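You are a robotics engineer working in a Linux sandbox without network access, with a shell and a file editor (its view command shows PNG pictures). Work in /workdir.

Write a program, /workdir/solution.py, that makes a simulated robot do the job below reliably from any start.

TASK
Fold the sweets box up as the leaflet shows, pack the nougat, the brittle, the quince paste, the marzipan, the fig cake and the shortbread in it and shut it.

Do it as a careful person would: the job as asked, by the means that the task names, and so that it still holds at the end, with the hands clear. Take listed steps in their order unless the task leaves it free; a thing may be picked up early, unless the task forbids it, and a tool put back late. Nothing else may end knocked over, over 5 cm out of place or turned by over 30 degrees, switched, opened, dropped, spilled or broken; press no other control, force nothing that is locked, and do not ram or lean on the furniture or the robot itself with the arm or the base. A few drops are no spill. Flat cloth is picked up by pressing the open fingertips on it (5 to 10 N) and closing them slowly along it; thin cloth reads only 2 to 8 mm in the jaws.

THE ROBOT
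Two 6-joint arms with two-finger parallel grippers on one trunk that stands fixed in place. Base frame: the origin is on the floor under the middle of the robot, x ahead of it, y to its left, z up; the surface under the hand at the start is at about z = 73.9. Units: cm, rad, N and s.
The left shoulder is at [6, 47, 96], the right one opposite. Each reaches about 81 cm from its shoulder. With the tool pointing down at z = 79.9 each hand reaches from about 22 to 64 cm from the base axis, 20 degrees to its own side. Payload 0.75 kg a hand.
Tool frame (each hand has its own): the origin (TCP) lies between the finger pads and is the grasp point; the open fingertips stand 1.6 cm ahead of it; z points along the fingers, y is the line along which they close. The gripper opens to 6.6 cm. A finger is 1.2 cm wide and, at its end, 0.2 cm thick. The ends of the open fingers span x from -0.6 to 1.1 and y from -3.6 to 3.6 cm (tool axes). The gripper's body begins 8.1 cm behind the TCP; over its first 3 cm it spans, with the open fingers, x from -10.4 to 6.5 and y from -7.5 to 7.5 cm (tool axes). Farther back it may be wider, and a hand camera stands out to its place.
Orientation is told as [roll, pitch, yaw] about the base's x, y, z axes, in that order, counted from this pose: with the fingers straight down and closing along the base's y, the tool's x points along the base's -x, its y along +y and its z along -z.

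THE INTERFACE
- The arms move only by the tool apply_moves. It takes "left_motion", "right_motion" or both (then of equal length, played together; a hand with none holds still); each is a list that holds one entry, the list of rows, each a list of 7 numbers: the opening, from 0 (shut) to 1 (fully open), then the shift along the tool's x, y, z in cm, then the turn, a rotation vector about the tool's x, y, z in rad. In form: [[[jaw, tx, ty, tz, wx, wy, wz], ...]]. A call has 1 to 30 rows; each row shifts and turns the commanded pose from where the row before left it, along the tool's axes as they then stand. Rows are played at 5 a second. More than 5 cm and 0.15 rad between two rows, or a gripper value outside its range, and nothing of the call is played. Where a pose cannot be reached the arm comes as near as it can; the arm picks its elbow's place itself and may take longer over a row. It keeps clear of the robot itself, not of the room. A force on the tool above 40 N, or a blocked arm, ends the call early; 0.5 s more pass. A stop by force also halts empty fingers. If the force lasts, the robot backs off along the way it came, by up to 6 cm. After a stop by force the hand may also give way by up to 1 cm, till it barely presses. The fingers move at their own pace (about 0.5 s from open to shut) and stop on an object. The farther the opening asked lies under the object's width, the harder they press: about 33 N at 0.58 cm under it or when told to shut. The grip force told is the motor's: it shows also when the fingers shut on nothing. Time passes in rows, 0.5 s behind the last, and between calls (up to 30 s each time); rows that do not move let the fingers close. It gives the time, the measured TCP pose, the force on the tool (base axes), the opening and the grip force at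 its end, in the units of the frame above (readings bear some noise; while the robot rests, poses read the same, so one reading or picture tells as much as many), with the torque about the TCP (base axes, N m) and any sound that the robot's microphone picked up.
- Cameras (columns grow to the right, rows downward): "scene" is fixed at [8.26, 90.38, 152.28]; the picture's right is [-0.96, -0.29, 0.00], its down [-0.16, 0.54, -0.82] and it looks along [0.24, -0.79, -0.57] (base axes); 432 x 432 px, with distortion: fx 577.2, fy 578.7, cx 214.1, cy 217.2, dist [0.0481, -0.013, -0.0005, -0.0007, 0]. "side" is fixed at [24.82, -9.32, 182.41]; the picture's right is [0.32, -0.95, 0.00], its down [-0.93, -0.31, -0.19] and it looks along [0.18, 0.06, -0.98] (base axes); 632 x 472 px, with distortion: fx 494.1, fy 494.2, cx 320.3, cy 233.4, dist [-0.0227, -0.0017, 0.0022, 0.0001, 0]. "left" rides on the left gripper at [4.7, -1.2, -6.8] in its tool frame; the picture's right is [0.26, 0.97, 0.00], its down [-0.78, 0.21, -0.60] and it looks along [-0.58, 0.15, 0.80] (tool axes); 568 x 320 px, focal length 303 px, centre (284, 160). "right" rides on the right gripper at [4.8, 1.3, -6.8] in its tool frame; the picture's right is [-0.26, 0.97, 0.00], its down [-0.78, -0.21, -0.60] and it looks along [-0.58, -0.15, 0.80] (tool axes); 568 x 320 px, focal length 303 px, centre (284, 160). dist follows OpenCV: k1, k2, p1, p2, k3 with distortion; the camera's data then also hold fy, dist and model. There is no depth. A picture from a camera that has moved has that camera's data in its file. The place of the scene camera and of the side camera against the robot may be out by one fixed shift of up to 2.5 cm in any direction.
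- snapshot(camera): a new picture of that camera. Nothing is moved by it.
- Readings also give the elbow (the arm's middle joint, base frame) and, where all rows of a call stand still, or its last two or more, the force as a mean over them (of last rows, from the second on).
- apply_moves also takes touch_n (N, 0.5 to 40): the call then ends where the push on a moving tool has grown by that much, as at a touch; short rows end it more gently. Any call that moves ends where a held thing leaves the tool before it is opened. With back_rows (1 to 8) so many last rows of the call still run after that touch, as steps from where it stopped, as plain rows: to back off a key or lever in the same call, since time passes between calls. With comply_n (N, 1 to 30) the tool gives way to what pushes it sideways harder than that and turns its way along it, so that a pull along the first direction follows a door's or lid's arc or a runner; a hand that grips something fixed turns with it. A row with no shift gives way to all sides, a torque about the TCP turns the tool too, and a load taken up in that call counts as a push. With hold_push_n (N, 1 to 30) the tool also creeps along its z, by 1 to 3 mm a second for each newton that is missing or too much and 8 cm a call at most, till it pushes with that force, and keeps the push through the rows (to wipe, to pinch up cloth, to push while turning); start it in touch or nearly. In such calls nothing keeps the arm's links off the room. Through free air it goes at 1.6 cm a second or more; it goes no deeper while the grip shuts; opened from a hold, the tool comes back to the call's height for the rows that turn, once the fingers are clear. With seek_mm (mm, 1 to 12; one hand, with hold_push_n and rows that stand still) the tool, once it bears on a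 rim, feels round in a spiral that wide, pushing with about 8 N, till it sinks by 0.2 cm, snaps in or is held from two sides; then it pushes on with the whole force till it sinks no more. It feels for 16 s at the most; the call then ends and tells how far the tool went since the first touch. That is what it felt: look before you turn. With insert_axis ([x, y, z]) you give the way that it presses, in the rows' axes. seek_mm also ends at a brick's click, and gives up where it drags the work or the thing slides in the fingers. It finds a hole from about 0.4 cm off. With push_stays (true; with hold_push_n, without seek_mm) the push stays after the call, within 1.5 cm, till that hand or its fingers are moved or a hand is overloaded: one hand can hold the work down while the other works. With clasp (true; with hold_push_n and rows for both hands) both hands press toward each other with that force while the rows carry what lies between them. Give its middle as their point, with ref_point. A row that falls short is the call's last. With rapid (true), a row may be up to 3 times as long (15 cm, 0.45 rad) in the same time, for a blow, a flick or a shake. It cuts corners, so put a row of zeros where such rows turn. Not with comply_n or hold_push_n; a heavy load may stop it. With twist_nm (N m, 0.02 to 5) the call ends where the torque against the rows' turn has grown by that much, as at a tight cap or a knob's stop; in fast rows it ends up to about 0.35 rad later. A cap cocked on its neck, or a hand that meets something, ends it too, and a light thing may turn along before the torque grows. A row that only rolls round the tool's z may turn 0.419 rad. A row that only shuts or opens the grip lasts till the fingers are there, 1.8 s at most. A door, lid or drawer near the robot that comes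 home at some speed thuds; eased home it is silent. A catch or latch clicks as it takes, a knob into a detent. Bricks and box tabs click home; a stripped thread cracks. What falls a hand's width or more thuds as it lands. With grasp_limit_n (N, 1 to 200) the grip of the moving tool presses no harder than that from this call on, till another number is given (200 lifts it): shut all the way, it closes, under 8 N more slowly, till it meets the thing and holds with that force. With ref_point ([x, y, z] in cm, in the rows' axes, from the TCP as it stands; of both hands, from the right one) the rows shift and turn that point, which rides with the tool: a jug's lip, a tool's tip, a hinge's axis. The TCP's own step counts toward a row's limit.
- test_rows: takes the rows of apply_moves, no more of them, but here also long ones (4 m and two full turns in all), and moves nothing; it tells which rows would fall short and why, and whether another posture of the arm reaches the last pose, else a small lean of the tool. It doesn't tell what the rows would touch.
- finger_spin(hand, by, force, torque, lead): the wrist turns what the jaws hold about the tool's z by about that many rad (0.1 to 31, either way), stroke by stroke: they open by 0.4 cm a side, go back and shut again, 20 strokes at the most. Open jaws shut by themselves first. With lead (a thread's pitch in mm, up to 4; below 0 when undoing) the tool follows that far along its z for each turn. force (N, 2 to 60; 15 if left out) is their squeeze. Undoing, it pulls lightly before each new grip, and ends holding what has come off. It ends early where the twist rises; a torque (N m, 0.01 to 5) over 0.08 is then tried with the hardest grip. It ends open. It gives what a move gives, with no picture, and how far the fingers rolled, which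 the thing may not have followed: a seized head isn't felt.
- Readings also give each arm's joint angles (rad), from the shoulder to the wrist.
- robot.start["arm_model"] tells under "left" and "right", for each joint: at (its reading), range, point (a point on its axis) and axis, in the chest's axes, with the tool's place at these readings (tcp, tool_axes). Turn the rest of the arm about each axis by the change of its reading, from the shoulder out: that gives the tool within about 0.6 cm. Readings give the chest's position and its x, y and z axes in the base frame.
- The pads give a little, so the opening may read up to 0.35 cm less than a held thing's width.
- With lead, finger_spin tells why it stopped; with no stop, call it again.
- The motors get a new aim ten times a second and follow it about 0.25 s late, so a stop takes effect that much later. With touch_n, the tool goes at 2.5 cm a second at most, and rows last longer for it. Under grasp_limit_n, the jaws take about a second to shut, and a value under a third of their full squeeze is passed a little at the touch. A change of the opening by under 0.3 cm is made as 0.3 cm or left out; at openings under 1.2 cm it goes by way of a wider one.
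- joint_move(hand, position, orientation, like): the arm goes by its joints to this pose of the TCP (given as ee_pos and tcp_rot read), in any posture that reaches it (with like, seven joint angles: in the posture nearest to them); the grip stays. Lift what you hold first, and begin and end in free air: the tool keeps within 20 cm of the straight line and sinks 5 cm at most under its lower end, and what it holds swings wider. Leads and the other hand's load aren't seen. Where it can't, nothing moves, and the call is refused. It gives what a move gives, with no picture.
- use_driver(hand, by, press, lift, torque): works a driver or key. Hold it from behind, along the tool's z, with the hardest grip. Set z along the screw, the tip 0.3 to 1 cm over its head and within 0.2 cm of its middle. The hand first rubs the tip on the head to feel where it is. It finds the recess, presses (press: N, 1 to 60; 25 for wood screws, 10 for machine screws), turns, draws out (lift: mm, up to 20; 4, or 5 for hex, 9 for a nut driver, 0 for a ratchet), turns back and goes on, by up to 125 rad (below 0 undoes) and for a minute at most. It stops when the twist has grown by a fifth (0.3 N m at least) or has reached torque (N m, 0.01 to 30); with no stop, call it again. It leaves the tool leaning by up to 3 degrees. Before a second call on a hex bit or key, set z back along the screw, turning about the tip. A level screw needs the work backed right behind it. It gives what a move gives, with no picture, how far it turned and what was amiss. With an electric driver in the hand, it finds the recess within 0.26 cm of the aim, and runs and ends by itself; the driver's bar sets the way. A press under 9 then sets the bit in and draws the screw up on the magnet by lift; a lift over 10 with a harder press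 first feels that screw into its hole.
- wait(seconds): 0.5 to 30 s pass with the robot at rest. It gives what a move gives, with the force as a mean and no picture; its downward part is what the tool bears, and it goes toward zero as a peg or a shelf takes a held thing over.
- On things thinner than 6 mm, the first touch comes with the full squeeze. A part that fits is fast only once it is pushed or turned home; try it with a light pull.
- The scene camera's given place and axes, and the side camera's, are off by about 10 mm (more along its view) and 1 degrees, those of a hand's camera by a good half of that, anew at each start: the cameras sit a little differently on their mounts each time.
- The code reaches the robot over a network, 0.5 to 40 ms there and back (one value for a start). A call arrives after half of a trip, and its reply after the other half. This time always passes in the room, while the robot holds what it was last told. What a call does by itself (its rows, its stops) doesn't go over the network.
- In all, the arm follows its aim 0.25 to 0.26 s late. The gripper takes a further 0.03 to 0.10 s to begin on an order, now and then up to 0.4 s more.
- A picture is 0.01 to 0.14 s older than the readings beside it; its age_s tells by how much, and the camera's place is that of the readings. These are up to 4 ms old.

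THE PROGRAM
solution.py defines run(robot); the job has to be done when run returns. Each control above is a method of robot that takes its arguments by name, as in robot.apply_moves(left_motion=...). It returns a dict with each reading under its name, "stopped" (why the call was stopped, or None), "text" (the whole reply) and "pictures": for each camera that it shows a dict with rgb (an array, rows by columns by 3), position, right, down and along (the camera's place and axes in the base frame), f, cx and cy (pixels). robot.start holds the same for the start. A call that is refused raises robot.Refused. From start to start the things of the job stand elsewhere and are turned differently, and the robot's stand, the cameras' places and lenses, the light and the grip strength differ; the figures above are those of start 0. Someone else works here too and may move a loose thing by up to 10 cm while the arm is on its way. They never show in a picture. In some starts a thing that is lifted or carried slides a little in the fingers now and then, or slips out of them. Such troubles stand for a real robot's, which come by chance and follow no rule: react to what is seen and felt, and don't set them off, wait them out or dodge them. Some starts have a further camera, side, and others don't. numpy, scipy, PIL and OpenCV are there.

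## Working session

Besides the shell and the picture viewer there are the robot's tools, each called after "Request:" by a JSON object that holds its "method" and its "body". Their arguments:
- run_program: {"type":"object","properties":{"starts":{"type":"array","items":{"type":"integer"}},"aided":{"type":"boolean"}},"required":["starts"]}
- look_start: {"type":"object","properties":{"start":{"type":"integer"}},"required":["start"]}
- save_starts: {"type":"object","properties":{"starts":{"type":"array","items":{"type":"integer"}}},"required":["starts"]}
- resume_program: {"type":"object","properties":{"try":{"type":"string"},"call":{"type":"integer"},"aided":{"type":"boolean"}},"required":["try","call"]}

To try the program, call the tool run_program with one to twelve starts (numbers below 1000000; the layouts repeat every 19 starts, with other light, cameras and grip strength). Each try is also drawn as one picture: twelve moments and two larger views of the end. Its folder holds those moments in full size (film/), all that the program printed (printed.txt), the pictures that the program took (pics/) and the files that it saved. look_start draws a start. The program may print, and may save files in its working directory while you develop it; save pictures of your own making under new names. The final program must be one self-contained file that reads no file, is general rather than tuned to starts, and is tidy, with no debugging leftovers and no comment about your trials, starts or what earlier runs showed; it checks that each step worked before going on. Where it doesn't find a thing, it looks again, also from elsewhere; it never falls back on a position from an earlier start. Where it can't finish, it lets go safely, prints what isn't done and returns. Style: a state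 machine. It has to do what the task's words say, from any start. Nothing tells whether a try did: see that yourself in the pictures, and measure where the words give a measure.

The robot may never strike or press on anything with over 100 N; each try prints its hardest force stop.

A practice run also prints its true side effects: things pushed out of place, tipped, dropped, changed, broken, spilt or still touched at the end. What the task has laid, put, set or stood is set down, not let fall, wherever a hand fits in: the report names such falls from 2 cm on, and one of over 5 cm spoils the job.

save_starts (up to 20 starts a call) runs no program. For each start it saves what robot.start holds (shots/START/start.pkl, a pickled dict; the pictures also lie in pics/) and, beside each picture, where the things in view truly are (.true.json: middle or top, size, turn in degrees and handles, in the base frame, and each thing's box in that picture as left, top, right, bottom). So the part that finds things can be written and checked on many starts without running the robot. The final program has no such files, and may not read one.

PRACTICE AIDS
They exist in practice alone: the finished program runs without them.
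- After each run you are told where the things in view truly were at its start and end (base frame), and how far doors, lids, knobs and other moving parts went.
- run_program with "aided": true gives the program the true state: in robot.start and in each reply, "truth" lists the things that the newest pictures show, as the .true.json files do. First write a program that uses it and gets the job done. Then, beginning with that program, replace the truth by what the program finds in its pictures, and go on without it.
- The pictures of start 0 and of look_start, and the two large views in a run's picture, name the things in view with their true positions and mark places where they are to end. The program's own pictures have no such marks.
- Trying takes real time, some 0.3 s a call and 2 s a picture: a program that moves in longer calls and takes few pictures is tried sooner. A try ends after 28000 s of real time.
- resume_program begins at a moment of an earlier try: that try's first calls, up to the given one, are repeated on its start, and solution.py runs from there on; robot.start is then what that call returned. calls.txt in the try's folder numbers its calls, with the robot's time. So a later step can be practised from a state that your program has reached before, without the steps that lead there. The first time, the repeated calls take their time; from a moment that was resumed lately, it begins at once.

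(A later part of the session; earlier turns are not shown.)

```bash
cd /workdir; ls; ls dev; ls runs | tail -5
```

```text
dev
pics
runs
shots
solution.py
start0
view
__pycache__
armerr.py
armerr2.py
blankfit.py
camlib.py
core0.py
core1.py
fingerfit.py
ident.py
job.py
job_old.py
last.sh
layouts.py
m.py
mounts.pkl
servo.py
sheet.py
show.py
steps.py
stub.py
trueposes.pkl
051_start17
052_start14
052_start17
053_start17
054_start17
```

```bash
cd /workdir; cat dev/m.py; cat dev/job.py; cat solution.py
```

```text
import numpy as np, pickle, builtins
from scipy.spatial.transform import Rotation as Rot
np.set_printoptions(precision=2,suppress=True,linewidth=200,legacy='1.25')
A=np.array; rad=np.radians; deg=np.degrees; norm=np.linalg.norm
R0=np.diag([-1.,1,-1]); UP=A([0,0,1.]); TZ=73.9; IDX=[0,1,3,4,5,6]
TIP=A([0.33,0,1.51]); BAND=rad([.05,.65,.35,.22,.22,.25]); STIFF=A([50,300,250,9,40,10.])
CAL={17:dict(right=[.44,.01,.09,-.68,-.43,1.92],left=[-1.11,1.33,-1.95,-.05,3.81,0]),14:dict(right=[.8,-.36,.89,-1.07,-1.79,-.52],left=[1.55,.72,-.93,-3.84,-.06,1.49])}
def dbg(*a):
    with open('dbg.txt','a') as f: print(*a,file=f)
def Rof(rpy): return Rot.from_euler('xyz',rpy).as_matrix()@R0
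def rv(w):
    t=np.sqrt(w[0]**2+w[1]**2+w[2]**2)
    if t<1e-12: return np.eye(3)
    x,y,z=w[0]/t,w[1]/t,w[2]/t; K=A([[0,-z,y],[z,0,-x],[-y,x,0]]); return np.eye(3)+np.sin(t)*K+(1-np.cos(t))*K@K
def lg(R): return Rot.from_matrix(R).as_rotvec()
def unit(v): v=A(v,float); return v/norm(v)
def frame(z,y):
    z=unit(z); y=A(y,float); y=unit(y-z*(y@z)); return np.column_stack([np.cross(y,z),y,z])
def Rz(a): return rv([0,0,a])
def lean(d,t,y): return frame(unit(d)*np.sin(rad(t))-UP*np.cos(rad(t)),y)
def cs(a): return np.cos(rad(a)),np.sin(rad(a))
class Unreach(Exception): pass
class Arm:
    def __init__(s,m,chest=(0,0,96)):
        s.q0=A(m['at'])[IDX]; s.pt=A(m['point'])[IDX]+chest; s.ax=A([unit(a) for a in A(m['axis'])[IDX]]); s.rng=A(m['range'])[IDX]
        s.p0=A(m['tcp'])+chest; U,_,V=np.linalg.svd(A(m['tool_axes']).T); s.R0=U@V
    def fk(s,q):
        R=np.eye(3); t=np.zeros(3); ax=[]; pt=[]
        for a,p,d in zip(s.ax,s.pt,q-s.q0):
            ax.append(R@a); pt.append(R@p+t); Q=rv(a*d); t=t+R@(p-Q@p); R=R@Q
        p=R@s.p0+t; ax=A(ax); pt=A(pt)
        return p,R@s.R0,np.vstack([np.cross(ax,p-pt).T,ax.T])
    def ik(s,p,R,q):
        q=A(q,float); W=A([1,1,1,20,20,20])
        for i in range(30):
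            a,Q,J=s.fk(q); e=np.r_[p-a,lg(R@Q.T)]*W
            if norm(e)<2e-3: break
            J=J*W[:,None]; d=np.linalg.solve(J.T@J+0.3*np.eye(6),J.T@e)
            q=np.clip(q+d*min(1,0.5/np.abs(d).max()),s.rng[:,0],s.rng[:,1])
        return q,norm(e)
class Hand:
    def __init__(s,bot,name,off):
        s.bot=bot; s.h=name; s.arm=Arm(bot.model[name]); s.off=rad(off); s.jaw=min(6.6,bot.last[name+'_opening']); s.anchor()
    def q(s):
        r=s.bot.last; return s.arm.ik(A(r[s.h+'_ee_pos']),Rof(r[s.h+'_tcp_rot']),A(r[s.h+'_joint angles'])[IDX])[0]
    def at(s,q): p,R,_=s.arm.fk(q+s.off); return p+R@TIP,R
    def pose(s): return s.at(s.q())
    def force(s): return A(s.bot.last[s.h+'_force'])
    def torque(s): return A(s.bot.last[s.h+'_torque'])
    def opening(s): return s.bot.last[s.h+'_opening']
    def anchor(s):
        s.qd=s.q(); s.qc=s.qd.copy(); s.lag=np.zeros(6); s.bias=getattr(s,'bias',np.zeros(6)); s.p,s.R=s.at(s.qd); s.f=np.zeros(3); s.m=np.zeros(3)
    def solve(s,p,R,q):
        q,e=s.arm.ik(p-R@TIP,R,q+s.off); return q-s.off,e
    def posture(s,p,R):
        a=s.arm; d=p-21.6*R[:,2]-a.pt[1]; q=a.q0.copy(); q[:]=np.arctan2(d[1],d[0]),.4,1.3,0,0,0
        for i in range(20):
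            t,Q,J=a.fk(q); J=(J[:3]+np.cross(J[3:].T,-20*Q[:,2]).T)[:,:3]; e=p-R@TIP-20*R[:,2]-(t-20*Q[:,2])
            dq=np.linalg.solve(J.T@J+4*np.eye(3),J.T@e); q[:3]=np.clip(q[:3]+np.clip(dq,-.4,.4),a.rng[:3,0],a.rng[:3,1])
        _,Q,J=a.fk(q); X,Y=J[3:,3],J[3:,4]; F=np.column_stack([X,Y,np.cross(X,Y)])
        q[3:]=Rot.from_matrix(F.T@R@Q.T@F).as_euler('XYX')*[1,1,np.sign(X@J[3:,5])]
        return s.solve(A(p,float),R,q-s.off)
    def margin(s,way):
        q=None; m=9
        for w in way:
            q,e=s.posture(w['p'],w['R']) if q is None else s.solve(w['p'],w['R'],q)
            if e>.05: return -e
            m=min(m,(q-s.arm.rng[:,0]).min(),(s.arm.rng[:,1]-q).min(),abs(q[4])*(1 if q[4]>0 else -1)-.1)
        return m
    def row(s,qc,big):
        a,Ra,_=s.arm.fk(s.qc); b,Rb,_=s.arm.fk(qc); s.qc=qc; d=Ra.T@(b-a); w=lg(Ra.T@Rb)
        n=int(max(1,np.ceil(norm(d)/4.9/big),np.ceil(norm(w)/0.149/big)))
        return [[float(x) for x in (np.clip(s.jaw/6.6,0,1),*(rv(-w*i/n)@d/n),*(w/n))] for i in range(n)]
    def plan(s,way,step=3,turn=0.14,big=1):
        rows=[]
        for w_ in way:
            p=A(w_.get('p',s.p),float); R=w_.get('R',s.R); f=A(w_.get('f',s.f),float); jaw=w_.get('jaw',s.jaw); w=lg(s.R.T@R); j0=s.jaw; m=A(w_.get('m',0*f if 'f' in w_ else s.m),float)
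            n=int(max(w_.get('n',1),np.ceil(norm(p-s.p)/step-1e-6),np.ceil(norm(w)/turn-1e-6)))
            for t in np.arange(1,n+1)/n:
                q,e=s.solve(s.p+t*(p-s.p),s.R@rv(w*t),s.qd)
                if e>0.1: raise Unreach(f'{s.h} {s.p+t*(p-s.p)} {e:.2f} {deg(q)}')
                s.lag=np.clip(s.lag+4*(q-s.qd),-BAND,BAND); s.qd=q; J=s.arm.fk(q)[2]; s.jaw=j0+t*(jaw-j0) if w_.get('ramp') else jaw
                F=s.f+t*(f-s.f); M=s.m+t*(m-s.m)+np.cross(s.R@rv(w*t)@TIP,F)/100
                rows+=s.row(q+s.lag+s.bias+w_.get('dq',0)+(J[:3].T@F/100+J[3:].T@M)/STIFF,big)
            s.p,s.R,s.f,s.m=p,R,f,m
        return rows
    def path(s,way,step=3,turn=0.14,tag='',**k):
        rows=s.plan(way,step,turn,3 if k.get('rapid') else 1)
        for i in range(0,len(rows),30):
            s.bot.last=r=s.bot.r.apply_moves(**{s.h+'_motion':[rows[i:i+30]]},**k)
            if r['stopped']: break
        s.report(tag)
        if r['stopped']: s.anchor()
        return r
    def report(s,tag):
        p,R=s.pose(); r=s.bot.last
        dbg(f"{r['time_s']:5.1f} {s.h[0]} {tag}",p.round(1),'e',(p-s.p).round(1),deg(lg(R@s.R.T)).round(1),'F',s.force().round(0),round(r[('left','right')[s.h=='left']+'_force'][2]),'j',s.opening(),r[s.h+'_finger_force'],*[l for l in r['text'].split('\n') if not l.startswith(('left','right','chest','time_s')) and 'so far' not in l])
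    def tau(s):
        J=s.arm.fk(s.q())[2]; return J[:3].T@s.force()/100+J[3:].T@s.torque()
    def joints(s,qs,tag='',**k):
        s.bot.last=r=s.bot.r.apply_moves(**{s.h+'_motion':[sum((s.row(q,1) for q in qs),[])]},**k); s.report(tag)
        if r['stopped']: s.anchor()
        return r
    def go(s,tag='',**w): return s.path([w],tag=tag)
    def trim(s,n=2,tol=0.1):
        for i in range(n):
            p,R=s.pose()
            if norm(p-s.p)<tol and norm(lg(R@s.R.T))<0.007: break
            if norm(p-s.p)>2.5: raise Unreach(f'{s.h} fell short {p} {s.p}')
            e=s.qd-s.q(); s.lag=np.where(np.abs(e)>0.001,np.sign(e)*BAND,s.lag); s.bias=np.clip(s.bias+0.8*e,-.04,.04); s.path([{}],tag='trim')
    def jump(s,p,R,**_):
        q,e=s.posture(p,R)
        if e>.1: raise Unreach(f'jump {s.h} {p} {e:.2f} {deg(q)}')
        s.lag=np.clip(4*(q-s.qd),-BAND,BAND); s.qc=q+s.bias+s.lag; a,Q,_=s.arm.fk(s.qc)
        s.bot.last=s.bot.r.joint_move(hand=s.h,position=[float(x) for x in a],orientation=[float(x) for x in Rot.from_matrix(Q@R0).as_euler('xyz')],like=[float(x) for x in np.insert(s.qc,2,0)])
        s.qd=q; s.p,s.R,s.f,s.m=A(p,float),R,np.zeros(3),np.zeros(3); s.report('jump')
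        if s.bot.last['stopped']: raise Unreach('jump stopped')
    def rise(s,z=10,**k):
        s.path([dict(p=s.p+max(0,TZ+z-s.p[2])*UP,f=0*UP,**k)],grasp_limit_n=200)
    def hover(s,w,jaw,z=10):
        if s.p[2]<TZ+z-1 or abs(jaw-s.jaw)>.1: s.rise(z,jaw=jaw)
        s.jump(w['p']*[1,1,0]+(TZ+z)*UP,w['R'])
PIV={'right side':(-10.15,-.15),'left side':(10.15,-.15),'front wall':(0,10.15),'back wall':(0,-10.15)}
class Bot:
    def __init__(s,robot,start):
        s.r=robot; s.last=robot.start; s.log=[]; s.truth={}
        s.model=pickle.load(open(f'/workdir/shots/{start}/start.pkl','rb'))['arm_model']
        s.L=Hand(s,'left',CAL[start]['left']); s.R=Hand(s,'right',CAL[start]['right'])
    def snap(s,c,tag=''):
        r=s.r.snapshot(camera=c); T={t['name'].replace('sweets box ',''):t for t in r.get('truth',[])}; s.truth.update(T); s.seen=T
        s.log.append(dict(tag=tag,cam=c,pic=r['pictures'][c],read={k:v for k,v in s.last.items() if k not in('pictures','text')},truth=T))
        b=T.get('sweets box')
        if b:
            a=rad(b['yaw']-180); ax=[t['axis'] for n,t in T.items() if n in('front wall','wall top','inner wall')]
            if 'lid' in T and abs(T['lid']['now'])<3 and abs(T.get('back wall',{}).get('now',0))<3: d=A(b['centre'])-T['lid']['centre']; a=np.arctan2(-d[0],d[1])
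            s.B=Rz(a); s.c=A([*b['centre'][:2],TZ])
        dbg('     snap',len(s.log)-1,c,tag,s.state())
    def state(s):
        b=s.truth.get('sweets box',{}); return f"{b.get('centre')} {b.get('yaw')} {b.get('tilt')} "+' '.join(''.join(w[0] for w in n.split())+f"={t['now']:.0f}" for n,t in s.truth.items() if abs(t.get('now',0))>0.7)
    def ang(s,name,cam='right'):
        for c in (cam,'scene','left'):
            s.snap(c,name)
            if name in s.seen: break
        return s.truth.get(name,{}).get('now')
    def both(s,wl,wr,tag='',**k):
        L,R=[],[]
        for a,b in zip(wl,wr):
            L+=s.L.plan([a]); R+=s.R.plan([b])
            for rows,h in ((L,s.L),(R,s.R)): rows+=[[h.jaw/6.6]+[0.]*6]*(max(len(L),len(R))-len(rows))
        for i in range(0,len(L),30):
            s.last=r=s.r.apply_moves(left_motion=[L[i:i+30]],right_motion=[R[i:i+30]],**k)
            if r['stopped']: break
        for h in (s.L,s.R):
            h.report(tag)
            if r['stopped']: h.anchor()
        return r
    def W(s,u,v,z): return s.c+s.B@A([u,v,z])
    def save(s): pickle.dump(dict(snaps=s.log,model=s.model),open('log.pkl','wb'))
from m import *
SH=np.eye(6)[1]; O=np.zeros(3)
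def loc(b,p): return (b.B.T@(p-b.c)).round(1)
def yawof(B): return deg(np.arctan2(B[1,0],B[0,0]))
def park(h):
    h.rise(14); s=1 if h.h=='left' else -1; h.jump(A([33,s*(22 if s>0 else 48),TZ+18]),R0)
class Blade:
    def __init__(s,h,P,lam=50):
        s.h=h; s.P=unit(P); s.n=s.P*cs(lam)[0]+UP*cs(lam)[1]; s.z=0
        s.R=min((lean(s.P,lam,s.n*sg) for sg in (1,-1)),key=lambda R:R[0,0])
    def at(s,t,f=O,**k):
        r=-3.47*s.n; return dict(p=A(t,float)-r,R=s.R,f=f,m=np.cross(r,f)/100,**k)
    def tip(s): p,R=s.h.pose(); return p-3.47*R[:,1]*np.sign(R[:,1]@s.n)
    def near(s,t,z=1.5):
        h=s.h
        if norm(lg(h.R.T@s.R))>.6 or norm(s.tip()-t)>12: h.hover(s.at(t),6.6,z=9)
        h.path([s.at(t+z*UP,jaw=6.6)]); h.trim()
    def land(s,t,down=2):
        s.h.path([s.at(t,n=2),s.at(t,-down*UP,n=2)]); s.z=s.tip()[2]-TZ
def place(b,goal,yaw,P=12):
    L,R=b.L,b.R; K=Blade(L,Rz(rad(25))@[0,-1,0],40); y0=yawof(b.B); G=A([*goal,TZ]); pl,pr=A([0,12.6,.3]),A([0,-22,.3])
    pos=lambda t,q:b.c+t*(G-b.c)+Rz(rad(y0+t*(yaw-y0)))@q
    RR=lean([1,0,0],0,[0,1,0]); L.hover(K.at(pos(0,pl)),6.6); R.hover(dict(p=pos(0,pr),R=RR),0)
    b.both([K.at(pos(0,pl)+2*UP)],[dict(p=pos(0,pr)+2*UP)]); L.trim(); R.trim()
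    n=int(max(norm(pos(1,q)-pos(0,q)) for q in (pl,pr))/1.5)+2
    def way(q,mk):
        fr=.42*P*unit(pos(1,q)-pos(0,q))
        return [mk(pos(0,q),0*UP,n=2),mk(pos(0,q),-P*UP,n=2)]+[mk(pos(t,q),fr-P*UP) for t in np.arange(n+1)/n]+[mk(pos(1,q),fr-P*UP,n=2),mk(pos(1,q),-P*UP),mk(pos(1,q),0*UP,n=2),mk(pos(1,q)+9*UP,0*UP)]
    b.both(way(pl,K.at),way(pr,lambda p,f,**k:dict(p=p,f=f,**k))); L.go(p=L.p+[0,10,2]); b.snap('scene'); b.snap('right'); print('place',b.state())
def press(h,p,P,**k):
    h.path([dict(p=p,n=2,**k),dict(f=-.5*P*UP,n=2)]); h.path([dict(f=-np.clip(1.5*P+4-h.force()[2],.5*P,1.4*P)*UP,n=2)])
def pin(b,u,v,P=15,tilt=20):
    h=b.R; R=lean(b.B[:,1],tilt,b.B[:,0]); R=min((R,R@Rz(np.pi)),key=lambda R:abs(h.posture(b.W(u,v,.3),R)[0][5])); p=b.W(u,v,.3+.5*cs(tilt)[1])
    h.hover(dict(p=p,R=R),6.6); h.go(p=p+4*UP); h.trim(); press(h,p,P)
def stop(b,K,E):
    d=K.P; K.near(E-d); K.land(E-d,3); K.h.path([K.at(E+.2*d,-4*UP+2*d,n=3)])
def flift(b,K,E,w,nm,N=6,top=32,down=2):
    h=K.h; d=K.P; K.near(E-1.2*d); K.land(E-1.2*d,down)
    h.path([K.at(E+.2*d,-down*UP+2*d,n=3),K.at(E+.2*d,-down*UP+4*d,n=2)]); T=K.tip(); T-=d*max(0,(T-E)@d-.4)
    h.path([K.at(T,-down*UP+N*d,n=2)]+[K.at(T+w*(1-cs(a)[0])*d+w*cs(a)[1]*UP,N*(1-a/120)*(d*cs(a)[0]-UP*cs(a)[1])) for a in np.linspace(0,top,7)]+[{}])
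    t=K.tip()-T; a=b.ang(nm,h.h); p=K.tip()
    h.path([K.at(p-.5*d,n=3),K.at(E-1.5*d+(p[2]-TZ)*UP,n=2)]); r=b.ang(nm,h.h)
    print(nm,'T',round((T-E)@d,2),round(T[2]-TZ,2),'tip',round(t@d,2),round(t[2],2),'a',a,'rest',r); return r
class Fold:
    def __init__(s,b,name,H,D,w,h=None,tau=0):
        s.b=b; s.h=h or b.R; s.name=name; s.Hl,s.Dl=H,D; s.w=w; s.tau=tau; s.set(b.c,b.B)
        s.sg=1; s.sg=1 if abs(s.h.posture(**s.at(90,2))[0][5])<np.pi/2 else -1
    def set(s,c,B): s.H=c+B@A([*s.Hl,.15]); s.D=B@A([*s.Dl,0]); return s
    def at(s,a,r,side=0,off=O,**k):
        w=-s.D*cs(a)[0]+UP*cs(a)[1]; n=s.D*cs(a)[1]+UP*cs(a)[0]
        return dict(p=s.H+r*w+side*n+off,R=frame(-w,n*s.sg)@rv([0,rad(s.tau)*s.sg,0]),**k)
def erect(b,F,P=10):
    h=F.h; I=.7*F.D+.15*UP; out=[]; at=lambda rho,o,**k:F.at(90+rho,0,-o/2-.08,I,jaw=o,**k); w=at(0,6.6)
    h.hover(w,6.6); h.go(p=w['p']+4*UP); h.trim(); press(h,w['p'],P)
    h.path([at(0,5.8),at(0,5.1),at(6,5.1),at(12,4.8),at(18,4.8),at(24,4.5),{}],grasp_limit_n=200); out.append((h.opening(),b.ang(F.name),round(h.force()[2])))
    h.path([at(24,o) for o in (4,3.5,3,2.5,2,1.5)]+[dict(f=O,n=2),F.at(110,2.6,n=3)]); out.append((h.opening(),b.ang(F.name)))
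    print('erect',*out)
def roll(b,F,top=147,hold=10,r=2.6,end=88):
    h=F.h; out=[]; ax=np.cross(UP,F.D)
    h.path([F.at(110,r,jaw=0,n=3)]); out.append((h.opening(),b.ang(F.name)))
    rr=h.path([F.at(a,r,f=-2*UP,m=ax*.4) for a in np.linspace(115,top,7)]); out.append((h.opening(),b.ang(F.name),round(h.force()[2]),rr['stopped']))
    b.last=b.r.wait(seconds=hold); out.append(b.ang(F.name))
    h.path([F.at(a,r,f=O) for a in np.linspace(top-7,end,8)]); out.append(b.ang(F.name)); print('roll',F.name,*out,b.state())
def release(b,h,jaw=4,z=9):
    for i in range(3):
        if not h.path([dict(jaw=jaw,n=3),dict(p=h.p+max(0,TZ+z-h.p[2])*UP)])['stopped']: break
def carry(b,F,goal,yaw,r=2.6):
    c0,y0=b.c.copy(),yawof(b.B); G=A([*goal,TZ]); n=int(norm(G-c0)/1.5+abs(yaw-y0)/4)+2
    F.h.path([F.set(c0+t*(G-c0),Rz(rad(y0+t*(yaw-y0)))).at(88,r,off=.4*UP) for t in np.arange(n+1)/n]); F.h.trim(1); b.snap(F.h.h); print('carry',b.state())
def prop_ear(b,sd):
    nm=('right','left')[sd>0]+' back ear'; V=b.B[:,1]; KL=Blade(b.L,-V,48); stop(b,KL,b.W(sd*13,15.77,0)); K=Blade(b.R,V,22)
    for i in range(3):
        if flift(b,K,b.W(sd*12.5,-15.45,0),5.6,nm)>4: break
    else: raise Unreach('ear')
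    z=K.z; K=Blade(b.R,V,42); W=lambda v,h:b.W(sd*12.8,v,z+h); K.near(W(-16.5,0)); K.land(W(-16.5,0),1)
    b.R.path([K.at(W(-14.5,.1),1.5*V,n=2),K.at(W(-12.2,.3),V,n=3),K.at(W(-12.2,.5))]); E=KL.tip()
    b.both([KL.at(E+1.2*V,-UP,n=2),{}],[{},K.at(W(-11.8,2.8),n=3)]); b.snap('left'); print('prop',b.truth['sweets box']['foot_top_z'],b.state())
    b.L.path([KL.at(E-3.4*V,-UP-V,n=4)]); b.R.path([K.at(W(-13,.5),n=2),K.at(W(-17.5,.7),n=3),K.at(W(-18,6))]); return KL
def sweep(b,K,sd,top=60):
    h=b.L; V=b.B[:,1]; nm=('right','left')[sd>0]+' side'; U=sd*13.6; out=[]; pin(b,sd*2.5,4); b.snap('left'); c,B=b.c+K.z*UP,b.B; W=lambda *p:c+B@p; out.append(loc(b,K.tip()))
    h.path([K.at(W(U,v,0),-d*UP-f*V) for v,f,d in ((11,1,2),(10,3,2),(8.8,4,0))],step=1); out.append((loc(b,K.tip()),b.ang(nm,'left')))
    for rng in ((10,40),(50,top)):
        h.path([K.at(W(sd*(10.15+3.6*cs(a)[0]+.5*cs(a)[1]),8.6,3.6*cs(a)[1]-.6*cs(a)[0]),-2*V+min(7,.2*a)*(UP*cs(a)[0]-.6*sd*B[:,0]*cs(a)[1]),dq=-.01*SH) for a in np.arange(rng[0],rng[1]+1,10)]); out.append((loc(b,K.tip()),h.force().round(),b.ang(nm,'left')))
    h.path([K.at(W(sd*15.5,9,1.5),n=4),K.at(W(sd*15.5,18,5)),K.at(W(sd*14,24,10))]); a=b.ang(nm,'left'); print(nm,*out,'->',a,b.state()); b.R.rise(9); b.snap('right'); return a
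def wall(b,sd): return Fold(b,('right','left')[sd>0]+' side',(sd*10.15,-3),(-sd,0),4.9)
def prop_wall(b,F,K,E,lift=6):
    d=K.P; K.near(E-1.5*d); K.land(E-1.5*d,1); F.h.path([F.at(88,2.6,off=lift*UP,n=4)]); b.snap('left'); print('lifted',b.truth['sweets box'],b.state())
    K.h.path([K.at(E+3.2*d+K.z*UP,d-UP,n=4)]); F.h.path([F.at(88,2.6,off=.5*UP,n=4)]); release(b,F.h); b.snap('right')
import sys; sys.path.insert(0,'/workdir/dev')
from job import *
def run(robot):
    b=Bot(robot,17); b.snap('scene'); b.snap('right')
    try:
        for i in range(3):
            if norm(b.c[:2]-[31.5,-24.5])<1.2 and abs(yawof(b.B)-19)<4: break
            place(b,(31.5,-24.5),19+.3*(19-yawof(b.B)))
        sweep(b,prop_ear(b,1),1); F=wall(b,1); erect(b,F); roll(b,F); carry(b,F,(42,-22),0)
        K=Blade(b.L,-b.B[:,1],48); prop_wall(b,F,K,b.W(-13,15.77,0)); sweep(b,K,-1); F=wall(b,-1); erect(b,F); roll(b,F,hold=30); release(b,b.R)
    except Unreach as e: print('FAIL',e)
    finally: b.snap('scene'); b.snap('right'); print(b.state()); b.save()
```

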